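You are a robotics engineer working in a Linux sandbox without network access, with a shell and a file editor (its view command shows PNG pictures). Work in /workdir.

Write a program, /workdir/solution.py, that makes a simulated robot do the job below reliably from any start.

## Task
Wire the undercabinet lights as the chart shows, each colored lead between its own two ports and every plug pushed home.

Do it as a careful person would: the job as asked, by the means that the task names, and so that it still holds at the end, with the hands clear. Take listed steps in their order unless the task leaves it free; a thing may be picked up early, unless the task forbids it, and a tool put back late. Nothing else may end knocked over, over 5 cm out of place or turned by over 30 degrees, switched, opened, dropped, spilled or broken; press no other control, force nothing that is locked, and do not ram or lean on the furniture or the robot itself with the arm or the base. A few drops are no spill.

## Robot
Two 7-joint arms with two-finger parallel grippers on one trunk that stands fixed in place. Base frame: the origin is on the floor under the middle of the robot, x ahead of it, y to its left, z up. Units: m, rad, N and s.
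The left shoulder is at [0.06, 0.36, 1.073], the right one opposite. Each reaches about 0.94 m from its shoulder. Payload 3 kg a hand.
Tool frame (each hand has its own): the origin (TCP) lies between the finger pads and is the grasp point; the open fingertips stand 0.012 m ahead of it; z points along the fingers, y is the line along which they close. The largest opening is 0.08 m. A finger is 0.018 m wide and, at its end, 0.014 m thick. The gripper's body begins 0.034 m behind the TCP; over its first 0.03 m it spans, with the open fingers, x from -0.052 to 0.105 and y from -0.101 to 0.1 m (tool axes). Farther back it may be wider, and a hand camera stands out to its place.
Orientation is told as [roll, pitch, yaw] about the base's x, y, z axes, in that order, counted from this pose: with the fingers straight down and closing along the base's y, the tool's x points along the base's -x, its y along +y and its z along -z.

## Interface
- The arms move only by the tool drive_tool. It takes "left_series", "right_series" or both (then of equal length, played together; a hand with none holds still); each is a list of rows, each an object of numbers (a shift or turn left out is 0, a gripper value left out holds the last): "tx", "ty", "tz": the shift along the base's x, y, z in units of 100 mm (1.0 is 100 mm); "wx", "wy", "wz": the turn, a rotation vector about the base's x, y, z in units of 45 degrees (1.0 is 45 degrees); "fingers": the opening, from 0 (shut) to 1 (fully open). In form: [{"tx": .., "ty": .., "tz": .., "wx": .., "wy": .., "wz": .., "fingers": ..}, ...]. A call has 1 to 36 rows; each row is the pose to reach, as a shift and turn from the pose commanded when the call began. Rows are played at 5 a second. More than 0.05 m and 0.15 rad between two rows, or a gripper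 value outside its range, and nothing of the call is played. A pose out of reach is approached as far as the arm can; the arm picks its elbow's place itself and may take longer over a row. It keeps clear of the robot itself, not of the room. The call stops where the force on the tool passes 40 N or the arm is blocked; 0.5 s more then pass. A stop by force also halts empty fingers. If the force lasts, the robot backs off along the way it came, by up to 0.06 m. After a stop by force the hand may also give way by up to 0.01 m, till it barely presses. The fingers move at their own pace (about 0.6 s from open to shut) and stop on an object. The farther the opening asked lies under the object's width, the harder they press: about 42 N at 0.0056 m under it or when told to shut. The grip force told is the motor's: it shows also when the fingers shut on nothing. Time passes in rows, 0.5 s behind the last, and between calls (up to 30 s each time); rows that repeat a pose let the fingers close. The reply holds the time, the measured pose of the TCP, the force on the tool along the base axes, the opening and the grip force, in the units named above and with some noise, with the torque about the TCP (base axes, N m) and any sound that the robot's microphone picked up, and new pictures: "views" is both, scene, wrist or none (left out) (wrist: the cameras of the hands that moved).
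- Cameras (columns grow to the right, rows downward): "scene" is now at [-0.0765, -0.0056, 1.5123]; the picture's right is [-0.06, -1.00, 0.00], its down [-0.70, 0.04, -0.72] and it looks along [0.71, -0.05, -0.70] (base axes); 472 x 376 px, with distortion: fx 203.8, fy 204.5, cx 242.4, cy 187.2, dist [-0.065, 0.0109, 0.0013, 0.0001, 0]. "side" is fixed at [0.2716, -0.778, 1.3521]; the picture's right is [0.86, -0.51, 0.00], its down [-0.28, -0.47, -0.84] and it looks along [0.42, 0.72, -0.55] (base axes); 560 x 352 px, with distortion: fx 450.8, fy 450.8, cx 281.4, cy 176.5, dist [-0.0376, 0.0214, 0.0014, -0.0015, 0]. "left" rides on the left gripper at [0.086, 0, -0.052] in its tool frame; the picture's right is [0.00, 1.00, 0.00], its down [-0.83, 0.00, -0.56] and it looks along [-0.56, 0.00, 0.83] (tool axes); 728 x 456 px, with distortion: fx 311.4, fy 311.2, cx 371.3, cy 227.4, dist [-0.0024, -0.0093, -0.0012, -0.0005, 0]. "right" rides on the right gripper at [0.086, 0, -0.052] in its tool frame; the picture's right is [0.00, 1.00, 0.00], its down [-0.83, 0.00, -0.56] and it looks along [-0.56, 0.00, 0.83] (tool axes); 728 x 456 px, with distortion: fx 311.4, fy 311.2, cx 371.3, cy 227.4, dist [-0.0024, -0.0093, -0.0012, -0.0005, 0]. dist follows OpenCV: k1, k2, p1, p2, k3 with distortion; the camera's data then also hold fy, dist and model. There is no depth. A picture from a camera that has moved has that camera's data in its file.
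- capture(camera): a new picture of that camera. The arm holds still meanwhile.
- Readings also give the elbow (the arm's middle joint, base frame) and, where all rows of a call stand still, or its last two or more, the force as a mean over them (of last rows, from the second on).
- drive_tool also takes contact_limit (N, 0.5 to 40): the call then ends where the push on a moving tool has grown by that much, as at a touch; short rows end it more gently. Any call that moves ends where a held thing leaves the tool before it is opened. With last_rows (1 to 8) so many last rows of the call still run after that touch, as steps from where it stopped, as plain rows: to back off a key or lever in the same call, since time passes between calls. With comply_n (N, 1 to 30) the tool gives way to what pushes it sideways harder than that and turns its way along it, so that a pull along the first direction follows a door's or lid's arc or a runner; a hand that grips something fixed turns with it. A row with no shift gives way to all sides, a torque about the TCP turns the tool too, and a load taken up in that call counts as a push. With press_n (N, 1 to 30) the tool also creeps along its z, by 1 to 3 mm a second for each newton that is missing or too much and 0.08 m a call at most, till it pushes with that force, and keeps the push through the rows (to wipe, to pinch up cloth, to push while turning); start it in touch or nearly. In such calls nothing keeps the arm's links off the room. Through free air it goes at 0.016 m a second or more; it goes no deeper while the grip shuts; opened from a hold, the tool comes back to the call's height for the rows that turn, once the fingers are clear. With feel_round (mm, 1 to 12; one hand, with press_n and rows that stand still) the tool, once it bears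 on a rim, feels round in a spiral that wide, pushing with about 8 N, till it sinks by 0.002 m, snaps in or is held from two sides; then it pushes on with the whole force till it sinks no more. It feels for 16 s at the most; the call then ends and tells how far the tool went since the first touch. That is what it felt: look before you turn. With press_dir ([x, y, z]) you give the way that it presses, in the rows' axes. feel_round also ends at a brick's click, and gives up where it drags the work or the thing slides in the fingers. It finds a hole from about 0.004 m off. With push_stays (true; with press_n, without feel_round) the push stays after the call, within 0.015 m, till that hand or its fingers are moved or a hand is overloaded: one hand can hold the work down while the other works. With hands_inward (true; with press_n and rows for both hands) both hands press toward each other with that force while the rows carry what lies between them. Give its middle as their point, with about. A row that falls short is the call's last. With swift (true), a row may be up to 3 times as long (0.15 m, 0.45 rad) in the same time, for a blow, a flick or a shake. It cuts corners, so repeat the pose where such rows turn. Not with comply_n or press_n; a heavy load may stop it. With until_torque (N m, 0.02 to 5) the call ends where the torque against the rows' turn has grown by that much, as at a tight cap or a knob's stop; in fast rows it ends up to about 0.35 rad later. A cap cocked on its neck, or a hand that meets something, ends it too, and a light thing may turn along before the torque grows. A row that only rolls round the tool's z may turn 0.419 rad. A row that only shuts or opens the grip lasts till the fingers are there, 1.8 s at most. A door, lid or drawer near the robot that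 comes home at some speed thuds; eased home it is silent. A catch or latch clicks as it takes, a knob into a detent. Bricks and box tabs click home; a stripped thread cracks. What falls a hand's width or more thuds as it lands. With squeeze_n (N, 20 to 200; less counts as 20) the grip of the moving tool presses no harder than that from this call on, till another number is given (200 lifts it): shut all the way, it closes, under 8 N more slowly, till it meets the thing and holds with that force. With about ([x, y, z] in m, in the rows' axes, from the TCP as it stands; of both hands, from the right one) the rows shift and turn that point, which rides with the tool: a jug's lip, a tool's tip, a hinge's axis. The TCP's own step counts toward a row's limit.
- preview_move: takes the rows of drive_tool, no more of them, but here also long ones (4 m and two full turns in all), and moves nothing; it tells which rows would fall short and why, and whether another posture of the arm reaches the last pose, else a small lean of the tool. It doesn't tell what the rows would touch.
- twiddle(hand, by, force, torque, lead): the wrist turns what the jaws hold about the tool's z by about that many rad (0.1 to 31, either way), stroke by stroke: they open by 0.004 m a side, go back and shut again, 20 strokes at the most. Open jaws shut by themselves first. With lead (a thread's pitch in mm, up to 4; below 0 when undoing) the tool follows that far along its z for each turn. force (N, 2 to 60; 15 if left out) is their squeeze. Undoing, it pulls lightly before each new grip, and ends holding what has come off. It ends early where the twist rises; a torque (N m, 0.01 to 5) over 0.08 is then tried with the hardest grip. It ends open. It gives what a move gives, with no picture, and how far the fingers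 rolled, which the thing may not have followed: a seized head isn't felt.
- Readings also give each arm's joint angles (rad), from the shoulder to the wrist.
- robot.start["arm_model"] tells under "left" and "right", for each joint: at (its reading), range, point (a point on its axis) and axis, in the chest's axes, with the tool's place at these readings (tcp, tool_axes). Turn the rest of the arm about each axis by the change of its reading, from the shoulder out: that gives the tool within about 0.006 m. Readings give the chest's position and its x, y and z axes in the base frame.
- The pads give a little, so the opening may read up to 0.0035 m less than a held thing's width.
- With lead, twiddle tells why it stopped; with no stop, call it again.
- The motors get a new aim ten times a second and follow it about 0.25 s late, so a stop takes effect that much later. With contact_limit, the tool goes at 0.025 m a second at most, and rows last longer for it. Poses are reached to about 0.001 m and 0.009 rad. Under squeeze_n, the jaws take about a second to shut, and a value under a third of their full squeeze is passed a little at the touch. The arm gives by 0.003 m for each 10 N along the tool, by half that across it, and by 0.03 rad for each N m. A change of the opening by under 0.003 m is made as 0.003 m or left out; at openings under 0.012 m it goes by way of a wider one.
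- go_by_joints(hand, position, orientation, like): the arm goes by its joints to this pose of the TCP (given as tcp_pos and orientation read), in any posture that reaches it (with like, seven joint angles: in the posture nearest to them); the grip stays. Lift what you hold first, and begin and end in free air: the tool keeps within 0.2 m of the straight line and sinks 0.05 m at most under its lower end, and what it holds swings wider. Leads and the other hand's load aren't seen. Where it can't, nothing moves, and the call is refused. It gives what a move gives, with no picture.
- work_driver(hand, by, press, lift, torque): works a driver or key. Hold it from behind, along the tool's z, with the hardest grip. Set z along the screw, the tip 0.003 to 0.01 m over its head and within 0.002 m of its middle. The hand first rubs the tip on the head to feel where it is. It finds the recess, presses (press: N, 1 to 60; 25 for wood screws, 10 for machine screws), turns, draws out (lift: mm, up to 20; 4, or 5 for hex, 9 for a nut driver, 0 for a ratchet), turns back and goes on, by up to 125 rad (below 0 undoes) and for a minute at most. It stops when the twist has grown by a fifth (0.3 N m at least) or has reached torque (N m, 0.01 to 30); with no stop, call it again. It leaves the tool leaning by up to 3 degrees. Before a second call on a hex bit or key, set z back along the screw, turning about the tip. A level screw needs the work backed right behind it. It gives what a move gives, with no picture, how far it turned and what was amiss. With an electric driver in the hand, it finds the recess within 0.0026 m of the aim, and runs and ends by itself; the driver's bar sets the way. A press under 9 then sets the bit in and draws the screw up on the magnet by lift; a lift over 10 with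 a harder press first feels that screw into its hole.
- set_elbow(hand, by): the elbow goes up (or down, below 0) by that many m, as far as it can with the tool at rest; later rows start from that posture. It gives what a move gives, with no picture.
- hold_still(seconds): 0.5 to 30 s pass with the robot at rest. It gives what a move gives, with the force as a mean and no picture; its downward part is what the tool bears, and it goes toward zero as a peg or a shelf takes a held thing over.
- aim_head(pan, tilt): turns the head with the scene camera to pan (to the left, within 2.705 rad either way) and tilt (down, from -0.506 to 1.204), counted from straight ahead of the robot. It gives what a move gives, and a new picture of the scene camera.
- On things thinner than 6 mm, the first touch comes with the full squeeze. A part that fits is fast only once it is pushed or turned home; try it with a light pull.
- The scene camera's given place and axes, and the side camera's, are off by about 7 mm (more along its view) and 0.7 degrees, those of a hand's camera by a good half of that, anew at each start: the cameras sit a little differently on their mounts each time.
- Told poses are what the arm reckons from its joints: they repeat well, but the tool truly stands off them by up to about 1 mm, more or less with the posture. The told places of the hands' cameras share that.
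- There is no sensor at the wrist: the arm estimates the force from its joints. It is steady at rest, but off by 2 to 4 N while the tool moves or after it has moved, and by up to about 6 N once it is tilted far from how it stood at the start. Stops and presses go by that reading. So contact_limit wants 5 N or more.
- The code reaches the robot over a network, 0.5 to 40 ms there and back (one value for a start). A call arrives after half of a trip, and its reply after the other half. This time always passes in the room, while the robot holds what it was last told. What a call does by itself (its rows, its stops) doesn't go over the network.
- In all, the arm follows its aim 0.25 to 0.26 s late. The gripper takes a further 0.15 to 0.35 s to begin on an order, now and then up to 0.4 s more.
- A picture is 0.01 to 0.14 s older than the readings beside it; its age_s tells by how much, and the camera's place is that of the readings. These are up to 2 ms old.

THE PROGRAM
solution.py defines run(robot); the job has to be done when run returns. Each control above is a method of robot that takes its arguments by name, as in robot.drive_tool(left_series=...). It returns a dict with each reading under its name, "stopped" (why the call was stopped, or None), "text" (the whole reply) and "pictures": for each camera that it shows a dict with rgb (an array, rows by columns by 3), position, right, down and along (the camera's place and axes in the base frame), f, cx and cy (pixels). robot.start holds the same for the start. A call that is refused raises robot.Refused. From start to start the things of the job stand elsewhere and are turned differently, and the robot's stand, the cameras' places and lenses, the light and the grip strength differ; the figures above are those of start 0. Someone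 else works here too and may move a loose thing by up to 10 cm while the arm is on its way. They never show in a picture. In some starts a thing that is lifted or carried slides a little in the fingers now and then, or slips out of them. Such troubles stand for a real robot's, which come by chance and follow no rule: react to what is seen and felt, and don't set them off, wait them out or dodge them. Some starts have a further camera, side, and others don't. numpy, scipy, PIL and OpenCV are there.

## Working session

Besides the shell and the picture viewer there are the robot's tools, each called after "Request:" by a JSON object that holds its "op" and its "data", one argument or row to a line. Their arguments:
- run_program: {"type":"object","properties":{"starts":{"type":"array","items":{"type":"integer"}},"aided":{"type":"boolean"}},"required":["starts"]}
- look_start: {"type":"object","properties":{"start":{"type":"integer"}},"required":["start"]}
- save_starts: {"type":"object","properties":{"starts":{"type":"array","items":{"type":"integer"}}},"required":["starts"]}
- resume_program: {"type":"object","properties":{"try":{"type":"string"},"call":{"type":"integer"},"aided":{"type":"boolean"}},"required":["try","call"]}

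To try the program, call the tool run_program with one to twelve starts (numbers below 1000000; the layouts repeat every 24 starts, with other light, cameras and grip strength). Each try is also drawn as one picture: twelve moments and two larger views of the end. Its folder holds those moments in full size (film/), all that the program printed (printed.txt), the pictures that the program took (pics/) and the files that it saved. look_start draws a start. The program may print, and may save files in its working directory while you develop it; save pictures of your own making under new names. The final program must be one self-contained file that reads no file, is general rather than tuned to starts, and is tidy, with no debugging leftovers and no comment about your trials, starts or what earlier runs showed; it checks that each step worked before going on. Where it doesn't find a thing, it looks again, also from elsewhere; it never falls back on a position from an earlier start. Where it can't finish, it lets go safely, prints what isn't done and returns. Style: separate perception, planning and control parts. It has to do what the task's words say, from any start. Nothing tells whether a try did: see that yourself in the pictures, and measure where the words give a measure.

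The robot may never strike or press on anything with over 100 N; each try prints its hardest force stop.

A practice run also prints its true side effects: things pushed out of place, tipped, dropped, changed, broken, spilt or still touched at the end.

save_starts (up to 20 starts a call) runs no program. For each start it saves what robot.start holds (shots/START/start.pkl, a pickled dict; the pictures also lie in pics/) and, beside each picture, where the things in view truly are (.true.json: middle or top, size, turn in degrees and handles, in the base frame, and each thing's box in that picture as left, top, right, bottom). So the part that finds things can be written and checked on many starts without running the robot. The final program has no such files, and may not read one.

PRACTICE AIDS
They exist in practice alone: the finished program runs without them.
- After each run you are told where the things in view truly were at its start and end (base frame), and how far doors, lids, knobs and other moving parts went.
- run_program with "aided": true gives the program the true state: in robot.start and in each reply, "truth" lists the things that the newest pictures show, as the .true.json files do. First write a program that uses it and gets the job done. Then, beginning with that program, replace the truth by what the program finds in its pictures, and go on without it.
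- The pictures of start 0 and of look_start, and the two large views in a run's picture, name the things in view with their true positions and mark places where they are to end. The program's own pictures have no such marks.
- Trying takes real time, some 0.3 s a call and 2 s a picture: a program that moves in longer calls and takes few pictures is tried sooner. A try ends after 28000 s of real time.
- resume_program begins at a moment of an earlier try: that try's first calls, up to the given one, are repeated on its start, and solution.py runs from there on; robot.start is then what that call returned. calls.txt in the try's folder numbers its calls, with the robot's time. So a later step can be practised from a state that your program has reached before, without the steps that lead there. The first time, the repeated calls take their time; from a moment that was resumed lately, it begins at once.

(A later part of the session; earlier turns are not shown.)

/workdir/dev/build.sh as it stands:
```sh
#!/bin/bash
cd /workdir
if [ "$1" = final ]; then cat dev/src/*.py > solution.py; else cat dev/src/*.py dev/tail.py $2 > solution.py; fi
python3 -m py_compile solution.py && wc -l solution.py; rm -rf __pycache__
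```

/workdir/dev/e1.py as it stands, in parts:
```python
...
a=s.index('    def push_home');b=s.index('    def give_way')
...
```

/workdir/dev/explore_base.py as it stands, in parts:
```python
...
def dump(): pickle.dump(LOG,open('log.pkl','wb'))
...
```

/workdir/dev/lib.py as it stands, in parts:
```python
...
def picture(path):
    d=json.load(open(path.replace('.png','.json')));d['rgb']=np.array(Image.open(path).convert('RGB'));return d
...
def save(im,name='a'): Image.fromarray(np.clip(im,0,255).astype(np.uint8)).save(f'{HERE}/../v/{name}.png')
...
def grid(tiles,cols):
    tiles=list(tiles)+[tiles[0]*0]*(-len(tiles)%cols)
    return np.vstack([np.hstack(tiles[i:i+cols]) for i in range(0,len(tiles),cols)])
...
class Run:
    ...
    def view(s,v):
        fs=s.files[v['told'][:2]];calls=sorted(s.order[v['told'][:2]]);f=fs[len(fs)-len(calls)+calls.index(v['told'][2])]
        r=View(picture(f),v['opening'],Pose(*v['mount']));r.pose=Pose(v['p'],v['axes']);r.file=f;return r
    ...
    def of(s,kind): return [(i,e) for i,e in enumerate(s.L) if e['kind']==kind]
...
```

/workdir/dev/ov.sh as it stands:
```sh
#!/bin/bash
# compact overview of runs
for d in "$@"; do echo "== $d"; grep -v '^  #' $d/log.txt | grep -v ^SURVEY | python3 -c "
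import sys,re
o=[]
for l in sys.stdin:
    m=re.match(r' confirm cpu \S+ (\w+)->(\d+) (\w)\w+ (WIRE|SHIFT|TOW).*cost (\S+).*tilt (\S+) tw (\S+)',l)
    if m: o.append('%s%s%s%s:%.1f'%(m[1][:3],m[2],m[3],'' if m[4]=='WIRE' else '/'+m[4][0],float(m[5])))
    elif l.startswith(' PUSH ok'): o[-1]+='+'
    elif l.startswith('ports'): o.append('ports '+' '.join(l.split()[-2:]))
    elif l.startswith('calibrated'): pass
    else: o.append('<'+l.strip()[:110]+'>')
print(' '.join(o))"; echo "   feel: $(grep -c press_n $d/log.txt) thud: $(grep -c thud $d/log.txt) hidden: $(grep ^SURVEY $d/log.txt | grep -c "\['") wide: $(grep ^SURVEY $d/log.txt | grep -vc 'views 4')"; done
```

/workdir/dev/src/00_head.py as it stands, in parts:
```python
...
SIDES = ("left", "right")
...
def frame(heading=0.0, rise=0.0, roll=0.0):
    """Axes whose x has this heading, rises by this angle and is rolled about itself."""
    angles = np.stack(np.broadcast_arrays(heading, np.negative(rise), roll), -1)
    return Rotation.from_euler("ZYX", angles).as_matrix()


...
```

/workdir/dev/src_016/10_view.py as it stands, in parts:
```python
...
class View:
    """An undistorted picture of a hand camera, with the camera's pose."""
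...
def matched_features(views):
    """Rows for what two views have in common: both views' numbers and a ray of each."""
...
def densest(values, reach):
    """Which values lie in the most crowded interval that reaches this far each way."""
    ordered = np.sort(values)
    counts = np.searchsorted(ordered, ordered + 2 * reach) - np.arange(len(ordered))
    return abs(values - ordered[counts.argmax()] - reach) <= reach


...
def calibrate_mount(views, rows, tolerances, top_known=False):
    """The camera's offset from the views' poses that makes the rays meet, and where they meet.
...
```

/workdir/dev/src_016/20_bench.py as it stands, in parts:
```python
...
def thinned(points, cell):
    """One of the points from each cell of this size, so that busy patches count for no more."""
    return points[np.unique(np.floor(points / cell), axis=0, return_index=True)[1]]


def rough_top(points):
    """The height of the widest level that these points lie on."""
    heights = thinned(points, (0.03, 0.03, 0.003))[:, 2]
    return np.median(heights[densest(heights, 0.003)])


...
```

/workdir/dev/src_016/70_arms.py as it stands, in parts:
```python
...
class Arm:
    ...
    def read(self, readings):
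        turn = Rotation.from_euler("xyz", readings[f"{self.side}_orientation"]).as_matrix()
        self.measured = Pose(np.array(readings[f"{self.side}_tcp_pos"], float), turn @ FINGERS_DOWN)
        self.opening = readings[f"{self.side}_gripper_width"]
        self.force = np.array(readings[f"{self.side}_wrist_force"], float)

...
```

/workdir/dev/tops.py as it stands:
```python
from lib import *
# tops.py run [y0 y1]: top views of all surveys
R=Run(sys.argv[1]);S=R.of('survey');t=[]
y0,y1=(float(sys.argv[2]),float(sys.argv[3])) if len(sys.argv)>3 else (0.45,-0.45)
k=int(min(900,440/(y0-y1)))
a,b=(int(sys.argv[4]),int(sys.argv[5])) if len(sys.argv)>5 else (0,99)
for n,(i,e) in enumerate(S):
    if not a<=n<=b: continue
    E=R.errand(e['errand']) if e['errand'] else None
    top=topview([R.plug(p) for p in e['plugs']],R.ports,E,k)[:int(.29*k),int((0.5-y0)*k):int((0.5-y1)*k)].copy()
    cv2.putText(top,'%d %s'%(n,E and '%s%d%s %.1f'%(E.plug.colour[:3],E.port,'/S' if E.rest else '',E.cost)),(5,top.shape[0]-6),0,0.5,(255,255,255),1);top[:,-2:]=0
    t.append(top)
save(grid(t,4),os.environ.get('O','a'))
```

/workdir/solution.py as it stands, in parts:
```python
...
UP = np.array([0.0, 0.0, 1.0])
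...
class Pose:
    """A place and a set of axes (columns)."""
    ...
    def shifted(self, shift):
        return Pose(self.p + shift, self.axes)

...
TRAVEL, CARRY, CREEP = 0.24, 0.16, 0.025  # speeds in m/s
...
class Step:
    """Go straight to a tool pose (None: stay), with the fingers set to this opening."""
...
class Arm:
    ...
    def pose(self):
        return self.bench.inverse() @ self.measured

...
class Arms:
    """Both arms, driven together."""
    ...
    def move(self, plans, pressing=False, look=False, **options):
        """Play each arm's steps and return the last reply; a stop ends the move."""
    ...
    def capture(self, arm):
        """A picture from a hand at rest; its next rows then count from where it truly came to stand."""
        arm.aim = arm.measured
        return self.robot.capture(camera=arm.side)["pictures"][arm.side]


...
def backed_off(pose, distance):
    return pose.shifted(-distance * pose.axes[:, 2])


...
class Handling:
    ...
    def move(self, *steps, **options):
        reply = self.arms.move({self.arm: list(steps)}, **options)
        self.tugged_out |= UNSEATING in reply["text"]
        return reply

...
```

View /workdir/runs/016_start3012/film.png

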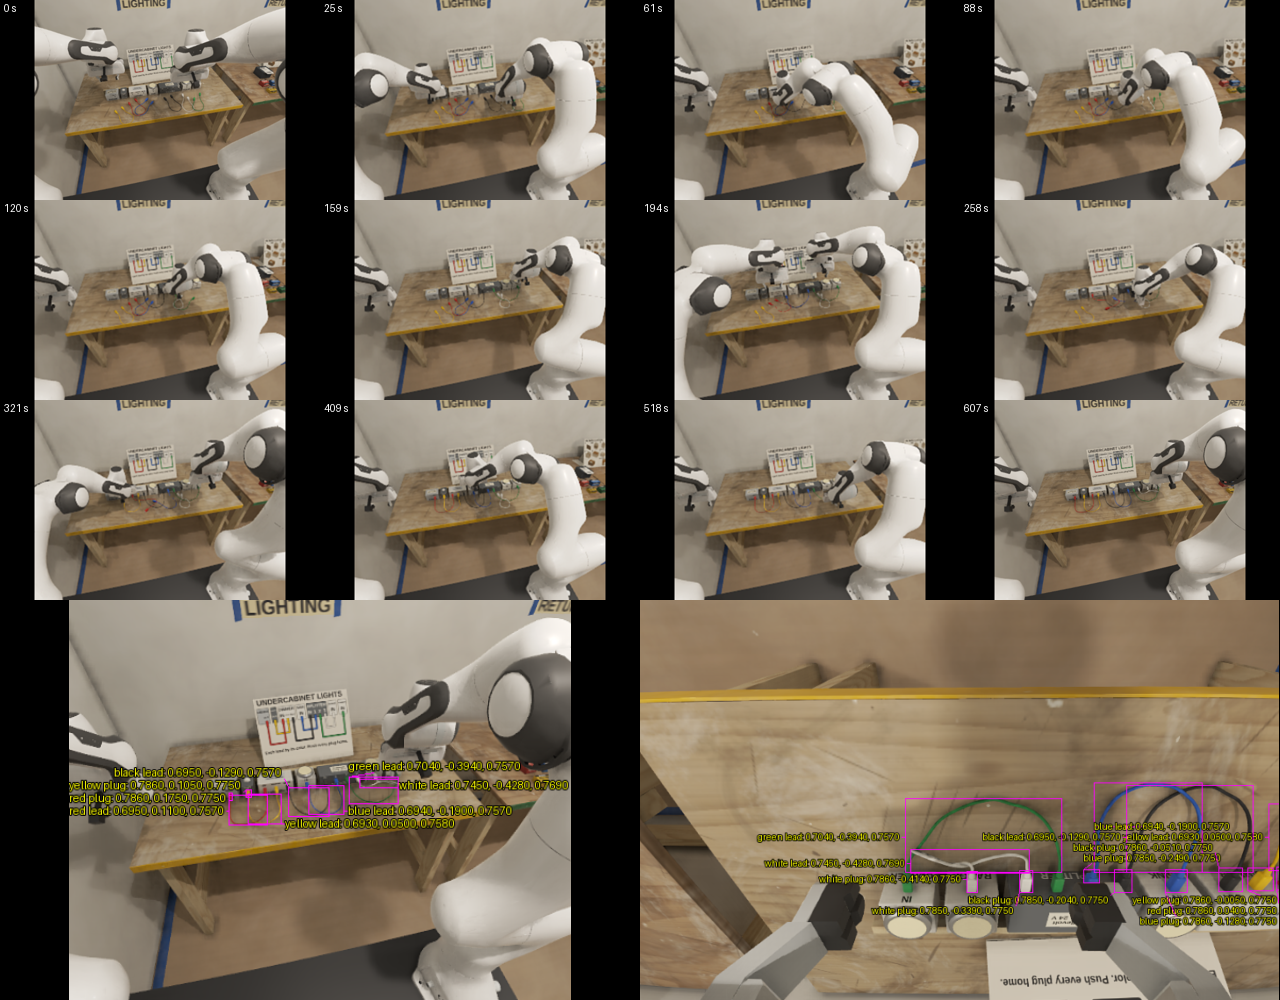

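```bash
cd /workdir/dev; ./ov.sh ../runs/016_start3000 ../runs/016_start3012 | fold -w 200; grep -n -B6 -A3 thud ../runs/016_start3000/log.txt | cut -c1-250; O=a python tops.py 016_start3000 -0.1 0.45 8 22
```

```text
== ../runs/016_start3000
ports 0.0345 ryrykbkbgwwg yel1l/S:2.3 gre11r:0.4+ red0l:0.3+ red2l:0.4+ bla6r:0.4+ blu7r:0.5+ blu5r:1.0+ bla4r:1.1 <PIN -5.1>+ yel3l:0.4+ yel1l/T:6.6 <!! set_down Setback the lead is caught> whi9r:0.6
+ gre8r:0.4+ yel1l/T:6.9 <!! take Setback the fingers do not hold the plug> whi10r/T:8.5 yel1l/S:5.0 <!! take Setback the fingers do not hold the plug> yel1l/S:4.7 yel1l:2.3 <PIN 2.2>+ whi10r/T:6.8 wh
i10r:0.4+ <INSPECT [-0.1, -0.9, -0.9, 0.9, -1.6, 0.1, -4.4, 0.1, 0.4, -0.1, 0.1, 0.1]> <END 595.2>
   feel: 2 thud: 2 hidden: 2 wide: 1
== ../runs/016_start3012
ports 0.034 ryrykbkbgwwg bla4r:0.4+ bla6r:1.1+ gre8r:0.4+ gre11r:0.4+ blu7r:0.4+ red2l:1.5+ blu5r/T:7.2 yel3l:0.6+ yel1l:0.4+ red0l/S:3.1 red0l:0.4+ blu5r:0.5+ whi10r/S:5.7 whi9r/S:3.3 whi10r:0.3 <PUS
H FAILED [-12.7, -252.9, 32.5] h0 r-1> whi9r:1.0+ whi10r:4.4+ <INSPECT [0.3, 0.3, -1.3, -1.5, -1.8, 0.0, -4.5, 0.5, 1.0, 0.5, 0.0, -1.3]> <END 607.4>
   feel: 3 thud: 0 hidden: 0 wide: 0
225-!! take Setback the fingers do not hold the plug
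226-  #184 drive_tool t 416.5 [('l', 2)]  ([0.7064, 0.0533, 0.7659], [-3.0, 0.0, 1.0], 0.024)  
227-  #185 drive_tool t 420.8 [('l', 3)] {'contact_limit': 14.0} ([0.6862, 0.0852, 0.8521], [-2.0, 1.0, -1.0], 0.024)  
228-  #186 drive_tool t 423.3 [('l', 10), ('r', 10)] {'views': 'wrist'}  
229-  #187 drive_tool t 424.8 [('l', 4), ('r', 4)] {'views': 'wrist'}  
230-SURVEY 13 cpu 1.3 views 4 plugs 12 ['yellow'] filled [0, 2, 3, 4, 5, 6, 7, 8, 9, 11] white->10 right TOW tail 95 from [-117. -271.   14.] to [-200. -191.   29.] cost 8.44 plug [-21.9, -200.0, 7.0] h29 r-0 open 21 tilt 12 tw 10 grip [-112.8, 23.0,
231:  #188 drive_tool t 428.3 [('l', 8), ('r', 8)]   ['heard: thud']
232-  #189 capture t 428.3 [] {'camera': 'right'}  
233- confirm cpu 0.3 white->10 right TOW tail 95 from [-117. -272.   14.] to [-200. -192.   29.] cost 8.50 plug [-21.9, -200.1, 7.0] h29 r0 open 21 tilt 18 tw 10 grip [-108.7, 23.4, 42.9]
234-  #190 drive_tool t 429.8 [('r', 3)]  ([0.6747, -0.376, 0.788], [0.0, -1.0, 0.0], 0.0204)  
--
294-  #239 drive_tool t 543.1 [('r', 9)] {'contact_limit': 14.0} ([0.6147, -0.1964, 0.793], [1.0, -1.0, 0.0], 0.003)  
295-  #240 drive_tool t 544.2 [('r', 3)] {'contact_limit': 8.0} ([0.6151, -0.1972, 0.7811], [0.0, 1.0, -0.0], 0.003)  
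296-  #241 drive_tool t 545.6 [('r', 2)]  ([0.6151, -0.1972, 0.7811], [0.0, 1.0, -0.0], 0.024)  
297-  #242 drive_tool t 549.2 [('r', 3)] {'contact_limit': 14.0} ([0.6, -0.2126, 0.8562], [1.0, -0.0, 0.0], 0.024)  
298-  #243 drive_tool t 551.9 [('l', 10), ('r', 10)] {'views': 'wrist'}  
299-  #244 drive_tool t 553.3 [('l', 4), ('r', 4)] {'views': 'wrist'}  
300:  #245 drive_tool t 555.2 [('l', 4), ('r', 4)] {'views': 'wrist'}  ['heard: thud']
301-  #246 drive_tool t 557.1 [('l', 7), ('r', 7)] {'views': 'wrist'}  
302-  #247 drive_tool t 559.8 [('l', 6), ('r', 6)] {'views': 'wrist'}  
303-  #248 drive_tool t 561.5 [('l', 5), ('r', 5)] {'views': 'wrist'}  Traceback (most recent call last):
  File "/workdir/dev/tops.py", line 10, in <module>
    top=topview([R.plug(p) for p in e['plugs']],R.ports,E,k)[:int(.29*k),int((0.5-y0)*k):int((0.5-y1)*k)].copy()
        ~~~~~~~^^^^^^^^^^^^^^^^^^^^^^^^^^^^^^^^^^^^^^^^^^^^^
  File "/workdir/dev/lib.py", line 36, in topview
    im=np.full((int(0.33*k),int(1.0*k),3),(150,125,95),np.uint8)
    a = empty(shape, dtype, order, device=device)
ValueError: negative dimensions are not allowed
```

```bash
cd /workdir/dev; head -24 ../runs/016_start3009/log.txt | cut -c1-220; grep -l "find_bench Trouble\|find_ports Trouble\|read_chart Trouble" ../runs/01[2-6]*/log.txt | xargs grep -h -o "!! .*Trouble.*" | sort | uniq -c
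```

```text
  #1 drive_tool t 1.1 [('l', 3), ('r', 3)] {'views': 'wrist'}  
  #2 drive_tool t 2.8 [('l', 5), ('r', 5)] {'views': 'wrist'}  
  #3 drive_tool t 4.5 [('l', 5), ('r', 5)] {'views': 'wrist'}  
  #4 drive_tool t 6.2 [('l', 5), ('r', 5)] {'views': 'wrist'}  
!! find_bench Trouble the row of devices was not found
  #5 drive_tool t 9.5 [('l', 5), ('r', 5)] {'views': 'wrist'}  
  #6 drive_tool t 11.0 [('l', 5), ('r', 5)] {'views': 'wrist'}  
  #7 drive_tool t 13.3 [('l', 5), ('r', 5)] {'views': 'wrist'}  
  #8 drive_tool t 15.6 [('l', 5), ('r', 5)] {'views': 'wrist'}  
  #9 drive_tool t 20.7 [('l', 5), ('r', 5)]   
  #10 drive_tool t 22.1 [('l', 1), ('r', 1)]   
  #11 drive_tool t 25.3 [('l', 17)] {'contact_limit': 7.0} ([0.7055, 0.048, 0.7519], [1.0, 1.0, -0.0], 0.0) stopped in row 13 (left hand): the force on the tool changed by as much as was asked; the commanded pose now lie
  #12 drive_tool t 26.4 [('l', 3)]  ([0.705, 0.0498, 0.825], [2.0, 1.0, -2.0], 0.0)  
  #13 drive_tool t 29.6 [('r', 17)] {'contact_limit': 7.0} ([0.6842, -0.3706, 0.7523], [-0.0, 0.0, 1.0], 0.0) stopped in row 14 (right hand): the force on the tool changed by as much as was asked; the commanded pose now 
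  #14 drive_tool t 30.8 [('r', 3)]  ([0.6853, -0.3719, 0.8247], [-1.0, 1.0, -1.0], 0.0)  
  #15 drive_tool t 31.8 [('l', 2), ('r', 2)]   
  #16 drive_tool t 32.7 [('l', 1), ('r', 1)]   
  #17 drive_tool t 36.0 [('l', 17)] {'contact_limit': 7.0} ([0.6457, 0.0788, 0.7521], [1.0, 1.0, -0.0], 0.0) stopped in row 14 (left hand): the force on the tool changed by as much as was asked; the commanded pose now li
  #18 drive_tool t 37.1 [('l', 3)]  ([0.6452, 0.0792, 0.8243], [2.0, -0.0, -2.0], 0.0)  
  #19 drive_tool t 40.2 [('r', 17)] {'contact_limit': 7.0} ([0.735, -0.4121, 0.7522], [-2.0, 0.0, 3.0], 0.0) stopped in row 13 (right hand): the force on the tool changed by as much as was asked; the commanded pose now l
  #20 drive_tool t 41.5 [('r', 3)]  ([0.734, -0.4114, 0.8247], [-3.0, 1.0, -0.0], 0.0)  
calibrated 4.169 ('left', [-3.5, 2.1, 7.7], [799.9, -111.7, 739.9], -0.11) ('right', [3.2, -1.5, 4.4], [799.9, -111.7, 740.2], -0.11)
  #21 drive_tool t 43.9 [('l', 6), ('r', 6)] {'views': 'wrist'}  
  #22 drive_tool t 45.8 [('l', 6), ('r', 6)] {'views': 'wrist'}  
      1 !! find_bench Trouble the row of devices was not found
```

```bash
cd /workdir/dev; cat seq.py | head -30; sed -n 215,226p ../runs/016_start3000/log.txt | cut -c1-260;  sed -n 286,296p ../runs/016_start3000/log.txt | cut -c1-260; ls ../runs/016_start3000/pics | wc -l; for r in ../runs/01[2-6]*; do n=$(grep -c thud $r/log.txt 2>/dev/null); [ "$n" != 0 ] && echo $r $n; done
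```

```text
from lib import *
# seq.py run first last : per errand: survey view near the errand, top view, hover, line-up
R=Run(sys.argv[1]);S=R.of('survey');rows=[]
for n in map(int,sys.argv[2:]):
    i,e=S[n];j=S[n+1][0] if n+1<len(S) else len(R.L);rest={x['kind']:x for x in R.L[i+1:j]}
    E=R.errand(rest['confirm']['errand'] if 'confirm' in rest else e['errand']) if e['errand'] else None
    c=E.plug.pose.p[1] if E else 0
    top=topview([R.plug(p) for p in e['plugs']],R.ports,E,1100)[:330];x0=int(np.clip((0.5-c)*1100-240,0,620));top=top[:,x0:x0+480].copy()
    cv2.putText(top,str(n),(5,320),0,0.8,(255,255,255),2)
    V=[R.view(v) for v in e['views'][:2]];v=min(V,key=lambda v:abs(v.pose.p[1]-c))
    u=int(np.clip(v.project([-0.08,c,0])[0]-240,0,248))
    t=[top,v.rgb[:330,u:u+480][::-1,::-1]]
    for k,sl in (('hover',np.s_[40:370,130:610]),('line',np.s_[120:450,210:530])):
        t.append(R.view(rest[k]['view']).rgb[sl][::-1,::-1] if k in rest else np.zeros((456,728,3),np.uint8)[sl])
    rows.append(np.hstack(t))
save(np.vstack(rows))
  #176 drive_tool t 403.2 [('r', 3)] {'contact_limit': 14.0} ([0.7692, -0.243, 0.8568], [0.0, 0.0, 0.0], 0.0243)  
  #177 drive_tool t 405.7 [('l', 10), ('r', 10)] {'views': 'wrist'}  
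  #178 drive_tool t 407.1 [('l', 4), ('r', 4)] {'views': 'wrist'}  
SURVEY 12 cpu 1.2 views 4 plugs 12  filled [0, 2, 3, 4, 5, 6, 7, 8, 9, 11] yellow->1 left TOW tail 75 from [-96. 160.  28.] to [-170.   60.   43.] cost 6.30 plug [-153.9, 235.0, 16.1] h119 r-8 open 21 tilt -12 tw 10 grip [92.4, -14.1, -20.8]
  #179 drive_tool t 410.8 [('r', 10), ('l', 10)]   
  #180 capture t 410.8 [] {'camera': 'left'}  
 confirm cpu 0.3 yellow->1 left TOW tail 85 from [-93. 154.  26.] to [-170.   54.   41.] cost 6.92 plug [-153.0, 237.5, 10.7] h120 r-5 open 24 tilt -18 tw 20 grip [92.8, -41.3, -24.1]
  #181 drive_tool t 412.4 [('l', 3)]  ([0.6992, 0.0647, 0.7984], [-3.0, -1.0, -1.0], 0.0243)  
  #182 drive_tool t 414.3 [('l', 7)] {'contact_limit': 10.0} ([0.7065, 0.0531, 0.7658], [-3.0, 1.0, 1.0], 0.0243)  
  #183 drive_tool t 415.2 [('l', 1)]  ([0.7065, 0.0532, 0.766], [-2.0, 0.0, 2.0], 0.0)  
!! take Setback the fingers do not hold the plug
  #184 drive_tool t 416.5 [('l', 2)]  ([0.7064, 0.0533, 0.7659], [-3.0, 0.0, 1.0], 0.024)  
  #233 drive_tool t 525.1 [('l', 4), ('r', 4)] {'views': 'wrist'}  
SURVEY 17 cpu 1.0 views 4 plugs 12  filled [0, 1, 2, 3, 4, 5, 6, 7, 8, 9, 11] white->10 right TOW tail 75 from [-129. -261.   18.] to [-170.  -81.   33.] cost 6.66 plug [-46.0, -213.2, 19.5] h16 r-9 open 18 tilt 19 tw 0 grip [-93.6, -17.2, 15.2]
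  #234 drive_tool t 529.1 [('l', 9), ('r', 9)]   
  #235 capture t 529.1 [] {'camera': 'right'}  
 confirm cpu 0.3 white->10 right TOW tail 75 from [-132. -258.   26.] to [-185.  -98.   41.] cost 6.75 plug [-46.1, -213.0, 20.1] h17 r-11 open 18 tilt 25 tw 0 grip [-87.5, -27.7, 31.1]
  #236 drive_tool t 530.5 [('r', 3)]  ([0.6615, -0.3633, 0.7997], [-0.0, 0.0, 1.0], 0.018)  
  #237 drive_tool t 532.5 [('r', 7)] {'contact_limit': 10.0} ([0.6681, -0.3572, 0.7656], [-0.0, 1.0, 2.0], 0.018)  
  #238 drive_tool t 533.4 [('r', 1)]  ([0.6681, -0.3572, 0.7657], [-0.0, 2.0, 2.0], 0.003)  
  #239 drive_tool t 543.1 [('r', 9)] {'contact_limit': 14.0} ([0.6147, -0.1964, 0.793], [1.0, -1.0, 0.0], 0.003)  
  #240 drive_tool t 544.2 [('r', 3)] {'contact_limit': 8.0} ([0.6151, -0.1972, 0.7811], [0.0, 1.0, -0.0], 0.003)  
  #241 drive_tool t 545.6 [('r', 2)]  ([0.6151, -0.1972, 0.7811], [0.0, 1.0, -0.0], 0.024)  
278
../runs/013_start1018 1
../runs/015_start2031 2
../runs/015_start2035 1
../runs/015_start2036 2
../runs/016_start3000 2
```

```bash
cd /workdir/dev; cat > t48.py <<'EOF'
from lib import *
import re
# pictures of the survey before/at each thud
rows=[]
for name in sys.argv[1:]:
    R=Run(name);S=R.of('survey');L=open(R.dir+'/log.txt').read().split('\n')
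    for k,l in enumerate(L):
        if 'thud' in l:
            call=int(re.search(r'#(\d+)',l)[1])
            prev=[x for x in L[:k] if x.startswith((' confirm','!!',' PUSH'))][-2:]
            print(name,l[:110]);[print('     ',p[:110]) for p in prev]
            n=min(range(len(S)),key=lambda n:abs(S[n][1]['call']-call))
            V=[R.view(v) for v in S[n][1]['views'][:4]]
            t=[cv2.resize(v.rgb[::-1,::-1],(436,273),interpolation=cv2.INTER_AREA) for v in V]
            cv2.putText(t[0],name[9:]+':%d'%n,(5,20),0,0.6,(255,255,0),2)
            rows.append(np.hstack(t))
save(np.vstack(rows[:4]));save(np.vstack(rows[4:]),'b')
EOF
python t48.py 016_start3000 015_start2031 015_start2036 015_start2035 013_start1018
```

```text
016_start3000   #188 drive_tool t 428.3 [('l', 8), ('r', 8)]   ['heard: thud']
       confirm cpu 0.3 yellow->1 left TOW tail 85 from [-93. 154.  26.] to [-170.   54.   41.] cost 6.92 plug [-153.
      !! take Setback the fingers do not hold the plug
016_start3000   #245 drive_tool t 555.2 [('l', 4), ('r', 4)] {'views': 'wrist'}  ['heard: thud']
       PUSH ok [-15.0, 255.9, 35.3] h0 r-0
       confirm cpu 0.3 white->10 right TOW tail 75 from [-132. -258.   26.] to [-185.  -98.   41.] cost 6.75 plug [-
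015_start2031   #71 drive_tool t 156.7 [('l', 8), ('r', 8)] {'views': 'wrist'}  ['heard: thud']
       PUSH ok [-15.3, 144.4, 35.0] h-0 r-1
       confirm cpu 0.2 yellow->1 left SHIFT [-170.0, 313.5, 8.0] h-25 r-0 cost 3.40 plug [-96.9, 343.5, 7.0] h66 r-0
015_start2031   #145 drive_tool t 323.5 [('l', 16), ('r', 16)] {'views': 'wrist'}  ['heard: thud']
       confirm cpu 0.2 white->10 right SHIFT [-170.0, -259.0, 8.0] h-0 r-0 cost 3.13 plug [-41.9, -214.0, 7.0] h10 r
       confirm cpu 0.2 white->10 right SHIFT [-185.0, -262.1, 8.0] h-60 r0 cost 2.82 plug [-94.9, -247.1, 7.0] h-152
015_start2036   #198 drive_tool t 464.4 [('l', 9), ('r', 9)] {'views': 'wrist'}  ['heard: thud']
       PUSH FAILED [-8.2, 34.8, 39.4] h-0 r-0
      !! set_down Setback the lead is caught
015_start2036   #233 drive_tool t 551.3 [('l', 9), ('r', 9)] {'views': 'wrist'}  ['heard: thud']
       PUSH ok [-16.7, 111.7, 32.7] h1 r-0
       confirm cpu 0.2 blue->5 right SHIFT [-95.0, 25.5, 12.1] h-0 r-20 cost 3.79 plug [-99.9, 115.5, 11.1] h72 r-20
015_start2035   #267 drive_tool t 609.4 [('l', 9), ('r', 9)] {'views': 'wrist'}  ['heard: thud']
       PUSH FAILED [-8.8, -52.2, 32.1] h-0 r-0
       confirm cpu 0.2 black->6 right SHIFT [-170.0, 9.0, 16.3] h-0 r-38 cost 3.07 plug [-149.4, -21.0, 15.3] h-28 r
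013_start1018   #162 drive_tool t 353.5 [('l', 16), ('r', 16)] {'views': 'wrist'}  ['heard: thud']
       PUSH ok [-14.4, -100.7, 34.8] h-0 r-1
       confirm cpu 0.2 blue->5 left SHIFT [-95.0, 46.5, 13.4] h60 r-7 cost 4.62 plug [-124.0, 196.5, 12.4] h87 r-7 o
```

View /workdir/v/a.png

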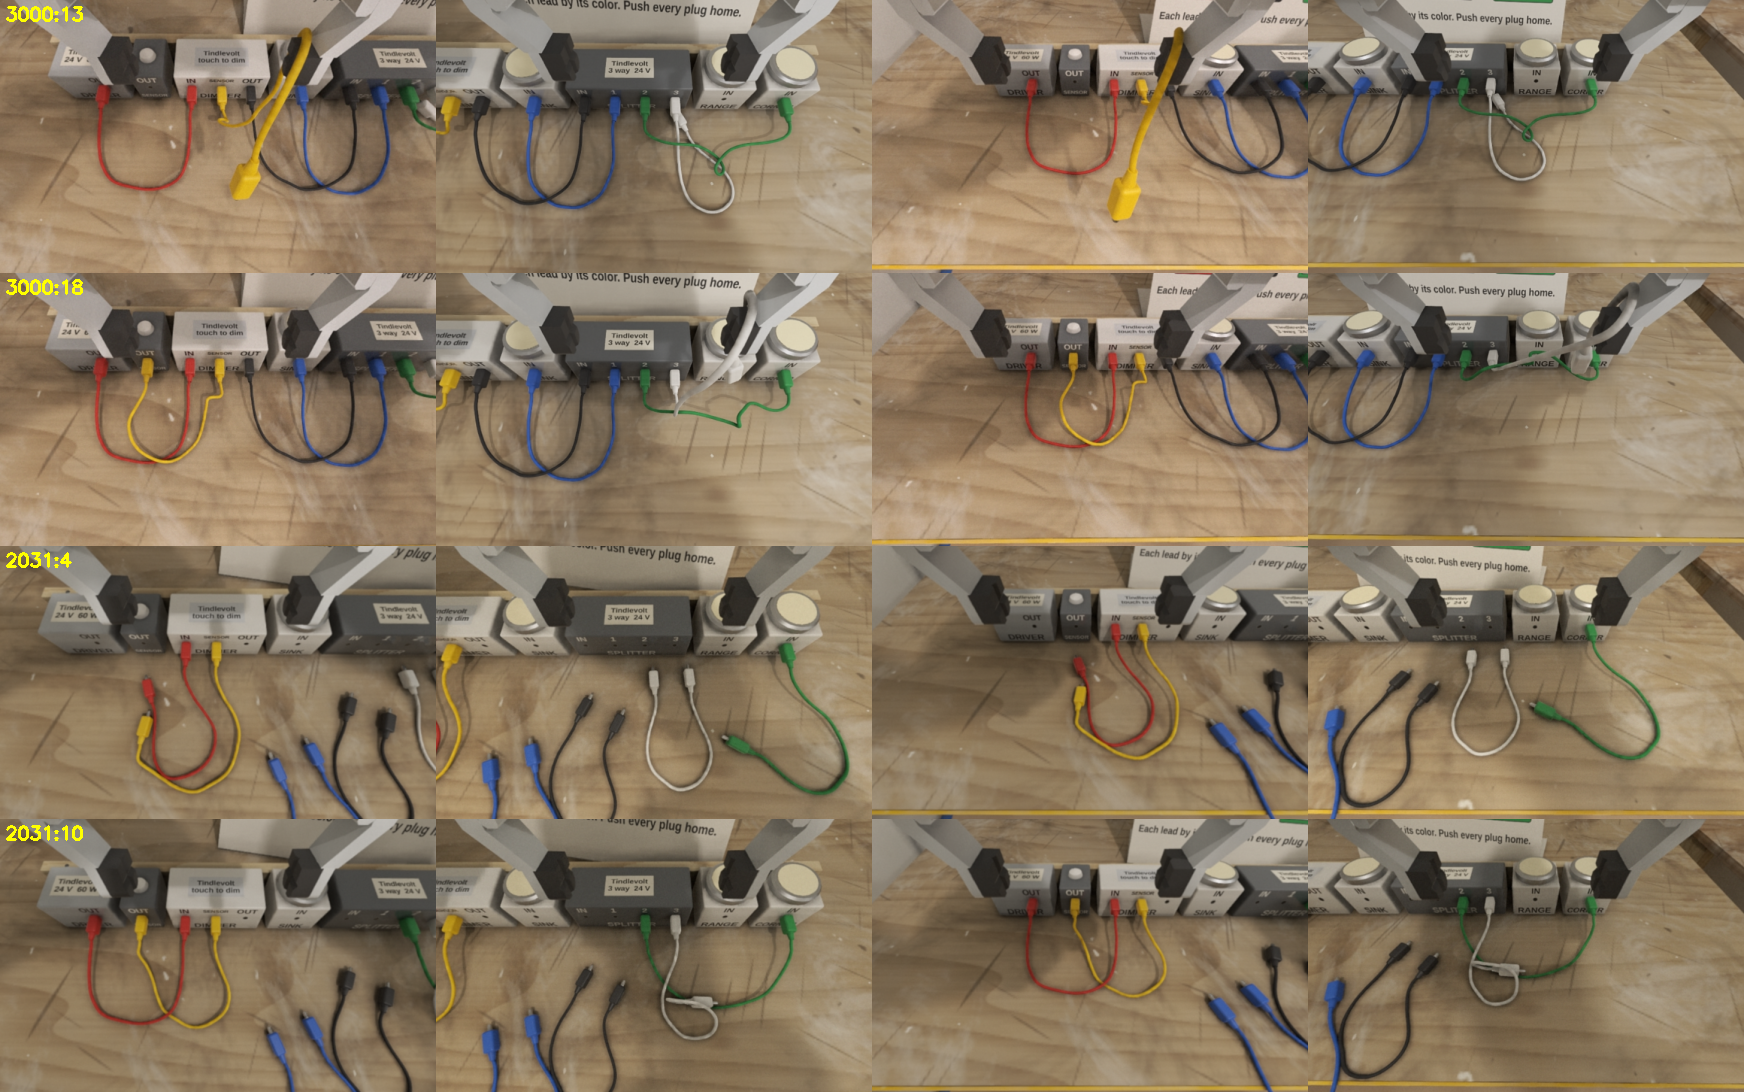

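```bash
cd /workdir/dev; cat mkresume.py; sed -n '183,185p;240,242p' ../runs/016_start3000/calls.txt | cut -c1-200; cat > exp.py <<'EOF'


def run(robot):
    arms = Arms(robot)
    for arm in arms:
        arm.bench = Pose(np.array([0.8, -0.11, 0.74]), np.eye(3))
    arm = min(arms, key=lambda a: a.pose.p[2])
    print(arm.side, arm.pose.p, arm.pose.axes.round(2), arm.opening)
    def snap():
        robot.capture(camera=arm.side); print(arm.pose.p.round(3), arm.opening, arm.force.round())
    def go(*s, **k):
        r = arms.move({arm: list(s)}, **k); print(r['stopped'], [l for l in r['text'].split('\n') if 'heard' in l])
    snap()
    go(Step(opening=0.024), pressing=True); snap()
    go(Step(opening=0.06), pressing=True); snap()
    go(Step(backed_off(arm.pose, 0.04), CARRY), contact_limit=14.0); snap()
    go(Step(backed_off(arm.pose, 0.05), CARRY), contact_limit=14.0); snap()
    go(Step(arm.pose.shifted(0.05 * UP), CARRY, 0.08), Step(), Step()); snap()
EOF
cat src/*.py exp.py > ../solution.py
```

```text
from lib import *
# mkresume.py run:survey ... -> resume.py (appended to the dev build)
D=[]
for a in sys.argv[1:]:
    name,k=a.split(':');R=Run(name.replace('_','_start'));e=R.of('survey')[int(k)][1];s=R.of('setup')[0][1]
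    D.append(dict(t=e['t'],ports=s['ports'].tolist(),chart=list(s['chart']),arms={k:[x.tolist() for x in v] for k,v in s['arms'].items()},filled=sorted(e['filled'])))
    print(a,'call',e['call'],'t',e['t'],[l.strip()[:60] for l in open(R.dir+'/calls.txt') if l.split() and l.split()[0].rstrip(':.')==str(e['call'])])
open('resume.py','w').write('_D=%r\n'%D+'''
_d=[None]
def _pc(j):
    d=_d[0]=min(_D,key=lambda d:abs(d['t']-j.arms.robot.start['time_s']));_log('RESUME',d['t'],j.arms.robot.start['time_s'])
    for a in j.arms:
        v=list(map(np.array,d['arms'][a.side]));a.mount=Pose(*v[:2]);a.bench=Pose(*v[2:])
    return np.array(d['ports']),d['chart']
Setup.__init__=lambda j,arms:setattr(j,'arms',arms)
Setup.ports_and_chart=_pc;_wrap(Setup,'ports_and_chart',_a_ports)
_wrap(Wiring,'__init__',lambda r,t,j,*a:j.filled.update(_d[0]['filled']))
MOST_ERRANDS=12
''')
183 415.2 s drive_tool
184 416.5 s drive_tool
185 420.8 s drive_tool
240 544.2 s drive_tool
241 545.6 s drive_tool
242 549.2 s drive_tool
```

Request:
{"op": "resume_program", "data": {
  "try": "016_start3000",
  "call": 183
}}

```text
start 3000: the program ran to its end; ended at 423 s after 11 calls; force stops 1, the hardest at 44 N; side effects: ul yellow lead is still touched; picture: runs/017_start3000/film.png
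truly, at the start (base frame, m): yellow lead middle [0.532, 0.249, 0.74]; yellow plug middle [0.628, 0.227, 0.747], turned -119.0 degrees; yellow plug middle [0.601, 0.179, 0.747], turned -119.0 degrees; red lead middle [0.562, 0.1, 0.742]; red plug middle [0.658, 0.126, 0.747], turned -91.0 degrees; red plug middle [0.657, 0.07, 0.747], turned -91.0 degrees; blue lead middle [0.663, -0.023, 0.743]; blue plug middle [0.752, 0.021, 0.747], turned -80.0 degrees; blue plug middle [0.762, -0.034, 0.747], turned -80.0 degrees; black lead middle [0.659, -0.168, 0.743]; black plug middle [0.743, -0.116, 0.747], turned -74.0 degrees; black plug middle [0.758, -0.17, 0.747], turned -74.0 degrees; white lead middle [0.688, -0.334, 0.743]; white plug middle [0.75, -0.252, 0.747], turned -58.0 degrees; white plug middle [0.779, -0.299, 0.747], turned -58.0 degrees; green lead middle [0.534, -0.31, 0.741]
truly, at the end (base frame, m): yellow lead middle [0.685, 0.048, 0.84]; yellow plug middle [0.785, 0.044, 0.774], turned -88.0 degrees; yellow plug middle [0.642, 0.091, 0.809], turned 130.0 degrees; red lead middle [0.694, 0.158, 0.757]; red plug middle [0.786, 0.225, 0.775], turned -90.0 degrees; red plug middle [0.786, 0.09, 0.775], turned -90.0 degrees; blue lead middle [0.693, -0.138, 0.757]; blue plug middle [0.786, -0.078, 0.775], turned -90.0 degrees; blue plug middle [0.786, -0.199, 0.775], turned -90.0 degrees; black lead middle [0.695, -0.079, 0.758]; black plug middle [0.786, 0.0, 0.775], turned -90.0 degrees; black plug middle [0.786, -0.154, 0.775], turned -90.0 degrees; white lead middle [0.694, -0.324, 0.75]; white plug middle [0.786, -0.289, 0.775], turned -90.0 degrees; white plug middle [0.779, -0.299, 0.747], turned -62.0 degrees; green lead middle [0.727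, -0.349, 0.769]
left [-0.0934  0.1631  0.0265] [[-0.49  0.84  0.21]
 [ 0.77  0.54 -0.33]
 [-0.4   0.   -0.92]] 0.0
[-0.093  0.163  0.026] 0.0 [-2.  0.  2.]
None []
[-0.094  0.163  0.026] 0.024 [-3.  0.  1.]
None []
[-0.094  0.163  0.027] 0.06 [-3.  0.  1.]
None []
[-0.102  0.176  0.063] 0.06 [-1.  0.  1.]
None []
[-0.114  0.193  0.108] 0.06 [-2. -0.  0.]
None []
[-0.114  0.192  0.157] 0.0798 [-2.  0.  1.]
```

```bash
cd /workdir/dev; ls ../runs/017_start3000/pics | grep png; python - <<'EOF'
from lib import *
fs=sorted(glob.glob('../runs/017_start3000/pics/*left.png'))[-6:]
save(grid([cv2.resize(np.array(Image.open(f).convert('RGB'))[::-1,::-1],(582,365),interpolation=cv2.INTER_AREA) for f in fs],3))
EOF
```

```text
219_left.png
221_left.png
223_left.png
225_left.png
227_left.png
229_left.png
```

View /workdir/v/a.png

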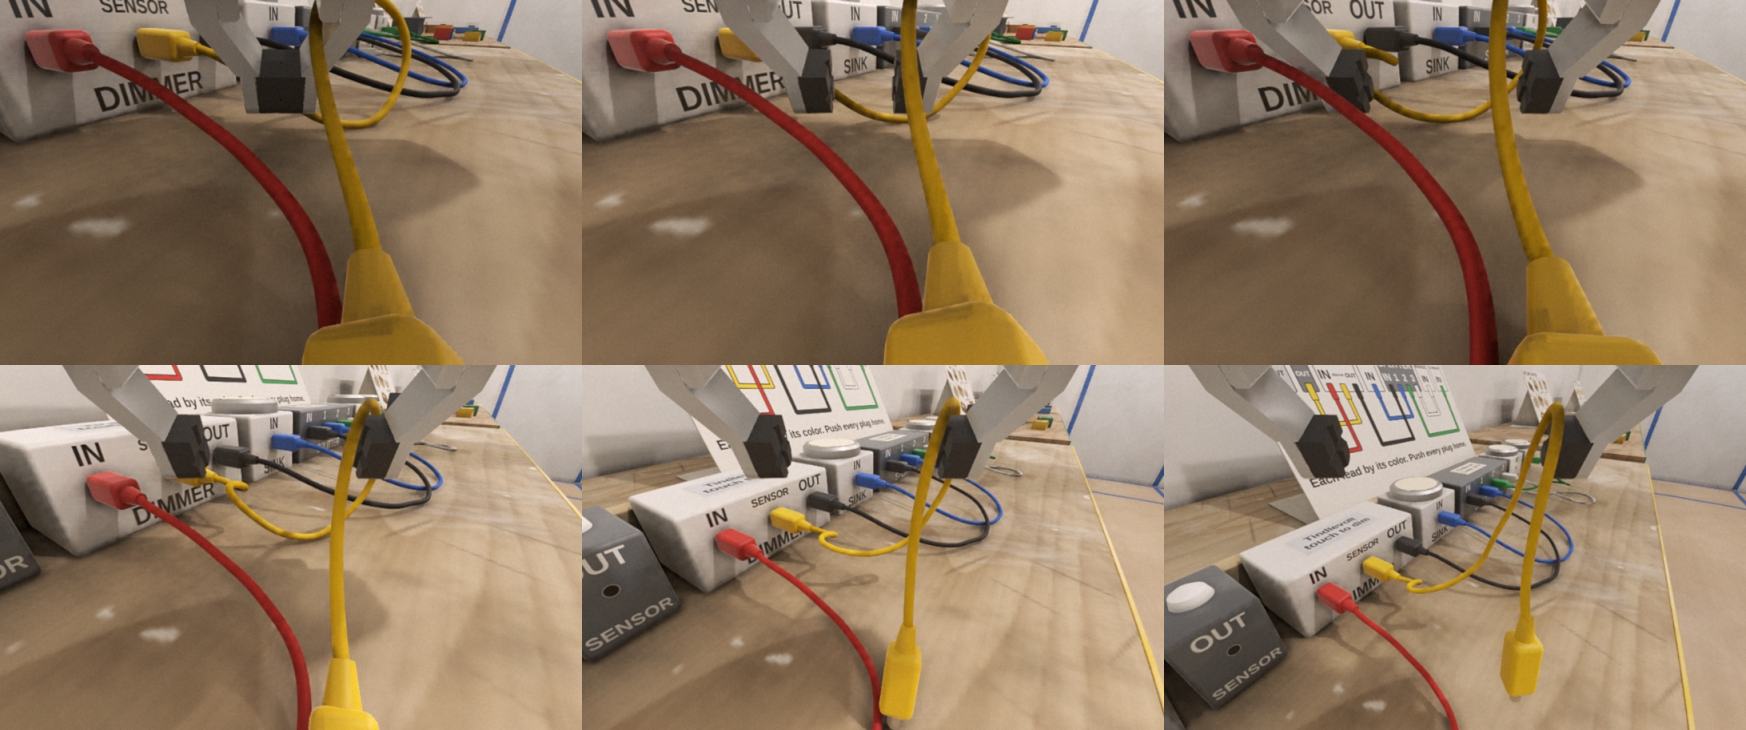

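```bash
cd /workdir/dev; ./build.sh; grep -h -B1 "pop" ../runs/01[2-6]*/log.txt | cut -c1-200 | head -30; cat > t49.py <<'EOF'
from lib import *
from multiprocessing import Pool
def one(d):
    fs=sorted(glob.glob(d+'/pics/*.png'));pts=[];out=[]
    for side in SIDES:
        own=[f for f in fs if f.endswith(side+'.png')][:5]
        V=[View(picture(f),0.08) for f in own];rows=matched_features(V)
        try: m,p=calibrate_mount(V,rows,(24.0,9.0,3.0,1.8))
        except Trouble as e: return d[-9:],str(e)
        pts.append(p);out.append(len(p))
    P=np.vstack(pts);top=rough_top(P)
    raised=thinned(P[abs(P[:,2]-top-0.032)<0.022],(0.001,0.004,0.004))
    fr=raised[max((densest(raised@frame(h)[:,0],0.003) for h in np.linspace(-0.4,0.4,161)),key=np.sum)]
    r,l=np.percentile(fr[:,1],(1,99))
    return d[-9:],out,round(top,3),len(raised),len(fr),round(l-r,2),round(np.median(fr[:,0]),3)
with Pool(2) as P:
    for r in P.map(one,sorted(glob.glob('../runs/01[56]_*'))): print(*r)
EOF
python t49.py
```

```text
1849 solution.py
start2025 [879, 674] 0.744 258 176 0.73 0.8
start2026 [540, 777] 0.739 259 194 0.72 0.799
start2027 [734, 502] 0.745 257 165 0.73 0.8
start2028 [741, 543] 0.74 315 209 0.73 0.798
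start2030 [844, 721] 0.74 292 235 0.71 0.8
start2031 [1186, 826] 0.742 291 212 0.71 0.801
start2032 [829, 887] 0.74 280 208 0.76 0.8
start2033 [714, 668] 0.734 291 195 0.74 0.8
start2034 [700, 589] 0.74 243 160 0.71 0.8
start2035 [753, 530] 0.741 271 220 0.7 0.8
start2036 [488, 626] 0.742 235 187 0.73 0.799
start2037 [741, 753] 0.74 286 212 0.75 0.8
start3000 [701, 728] 0.74 217 172 0.73 0.8
start3001 [676, 877] 0.739 286 208 0.74 0.8
start3002 [870, 981] 0.74 237 141 0.74 0.8
start3004 [810, 753] 0.741 292 200 0.74 0.8
start3009 [716, 918] 0.803 44 17 0.35 0.983
start3012 [826, 722] 0.74 307 202 0.75 0.799
start3015 [704, 587] 0.745 204 128 0.69 0.8
start3017 [925, 724] 0.74 234 161 0.72 0.801
start3019 [714, 480] 0.739 228 163 0.74 0.8
start3020 [798, 883] 0.74 290 195 0.72 0.801
start3022 [879, 539] 0.742 217 120 0.72 0.8
start3023 [1049, 932] 0.739 242 151 0.71 0.8
```

```bash
cd /workdir/dev; cat > t50.py <<'EOF'
from lib import *
from multiprocessing import Pool
def one(d):
    fs=sorted(glob.glob(d+'/pics/*.png'));pts=[]
    for side in SIDES:
        V=[View(picture(f),0.08) for f in [f for f in fs if f.endswith(side+'.png')][:5]]
        pts.append(calibrate_mount(V,matched_features(V),(24.0,9.0,3.0,1.8))[1])
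    return os.path.basename(d),pts
ds=[d for d in sorted(glob.glob('../runs/01[2356]_*')) if os.path.exists(d+'/log.pkl')]
with Pool(2) as P: D=dict(P.map(one,ds))
pickle.dump(D,open('/tmp/clouds.pkl','wb'))
for n,pts in D.items():
    h=thinned(np.vstack(pts),(0.03,0.03,0.003))[:,2];o=[]
    for _ in range(3):
        m=densest(h,0.003);t=np.median(h[m]);o.append('%.3f:%d'%(t,m.sum()));h=h[abs(h-t)>0.012]
    print(n[-4:],*o,end=' | ' )
pts=D['016_start3009']
for p in pts:
    h=thinned(p,(0.03,0.03,0.003))[:,2];print();print(np.histogram(h,np.arange(0.72,0.83,0.005))[0])
fs=sorted(glob.glob('../runs/016_start3009/pics/*.png'))
save(grid([cv2.resize(np.array(Image.open(f).convert('RGB'))[::-1,::-1],(364,228),interpolation=cv2.INTER_AREA) for s in SIDES for f in [f for f in fs if f.endswith(s+'.png')][:5]],5))
EOF
python t50.py
```

```text
art0 0.741:221 0.802:89 0.755:42 | art1 0.740:196 0.799:90 0.755:37 | rt18 0.742:171 0.800:38 0.756:34 | rt19 0.742:159 0.799:46 0.756:26 | rt20 0.740:240 0.799:78 0.754:37 | rt21 0.738:189 0.797:67 0.753:47 | rt22 0.744:140 0.800:60 0.758:25 | rt23 0.742:212 0.799:76 0.756:38 | 1010 0.742:136 0.799:57 0.756:23 | 1011 0.738:145 0.796:57 0.751:29 | 1012 0.744:185 0.801:58 0.758:39 | 1013 0.742:146 0.802:78 0.756:27 | 1014 0.741:147 0.801:82 0.755:30 | 1015 0.743:124 0.801:62 0.729:26 | 1016 0.728:171 0.788:82 0.741:32 | 1017 0.739:129 0.798:78 0.754:18 | 1018 0.738:178 0.800:92 0.751:64 | 1019 0.734:155 0.797:68 0.749:45 | 1020 0.742:183 0.802:62 0.755:41 | 1021 0.740:230 0.801:70 0.754:55 | 2025 0.744:182 0.803:82 0.758:31 | 2026 0.739:202 0.797:51 0.754:40 | 2027 0.745:140 0.806:47 0.791:39 | 2028 0.740:127 0.798:63 0.754:44 | 2030 0.740:245 0.800:57 0.754:46 | 2031 0.742:175 0.801:92 0.756:37 | 2032 0.740:175 0.800:80 0.754:42 | 2033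 0.734:131 0.793:86 0.749:35 | 2034 0.740:211 0.802:45 0.754:33 | 2035 0.741:183 0.802:54 0.755:40 | 2036 0.742:179 0.801:55 0.756:36 | 2037 0.740:191 0.802:55 0.755:46 | 3000 0.740:203 0.800:65 0.754:31 | 3001 0.739:181 0.801:68 0.753:47 | 3002 0.740:231 0.798:83 0.754:30 | 3004 0.741:201 0.794:64 0.754:45 | 3009 0.803:97 0.745:88 0.787:31 | 3012 0.740:200 0.799:77 0.754:38 | 3015 0.745:155 0.801:52 0.759:20 | 3017 0.740:246 0.800:76 0.754:41 | 3019 0.739:205 0.799:55 0.753:43 | 3020 0.740:201 0.800:79 0.755:43 | 3022 0.742:239 0.800:62 0.755:25 | 3023 0.739:206 0.799:95 0.753:36 | 
[ 0  1  4  9 36 32 20 14  5  1  5  8  8  8 18 26 48 30 17  2  1]

[ 0  1  6 37 38 25 18  8  4  4  9  7 14 20 18 33 43 21  5  5  1]
```

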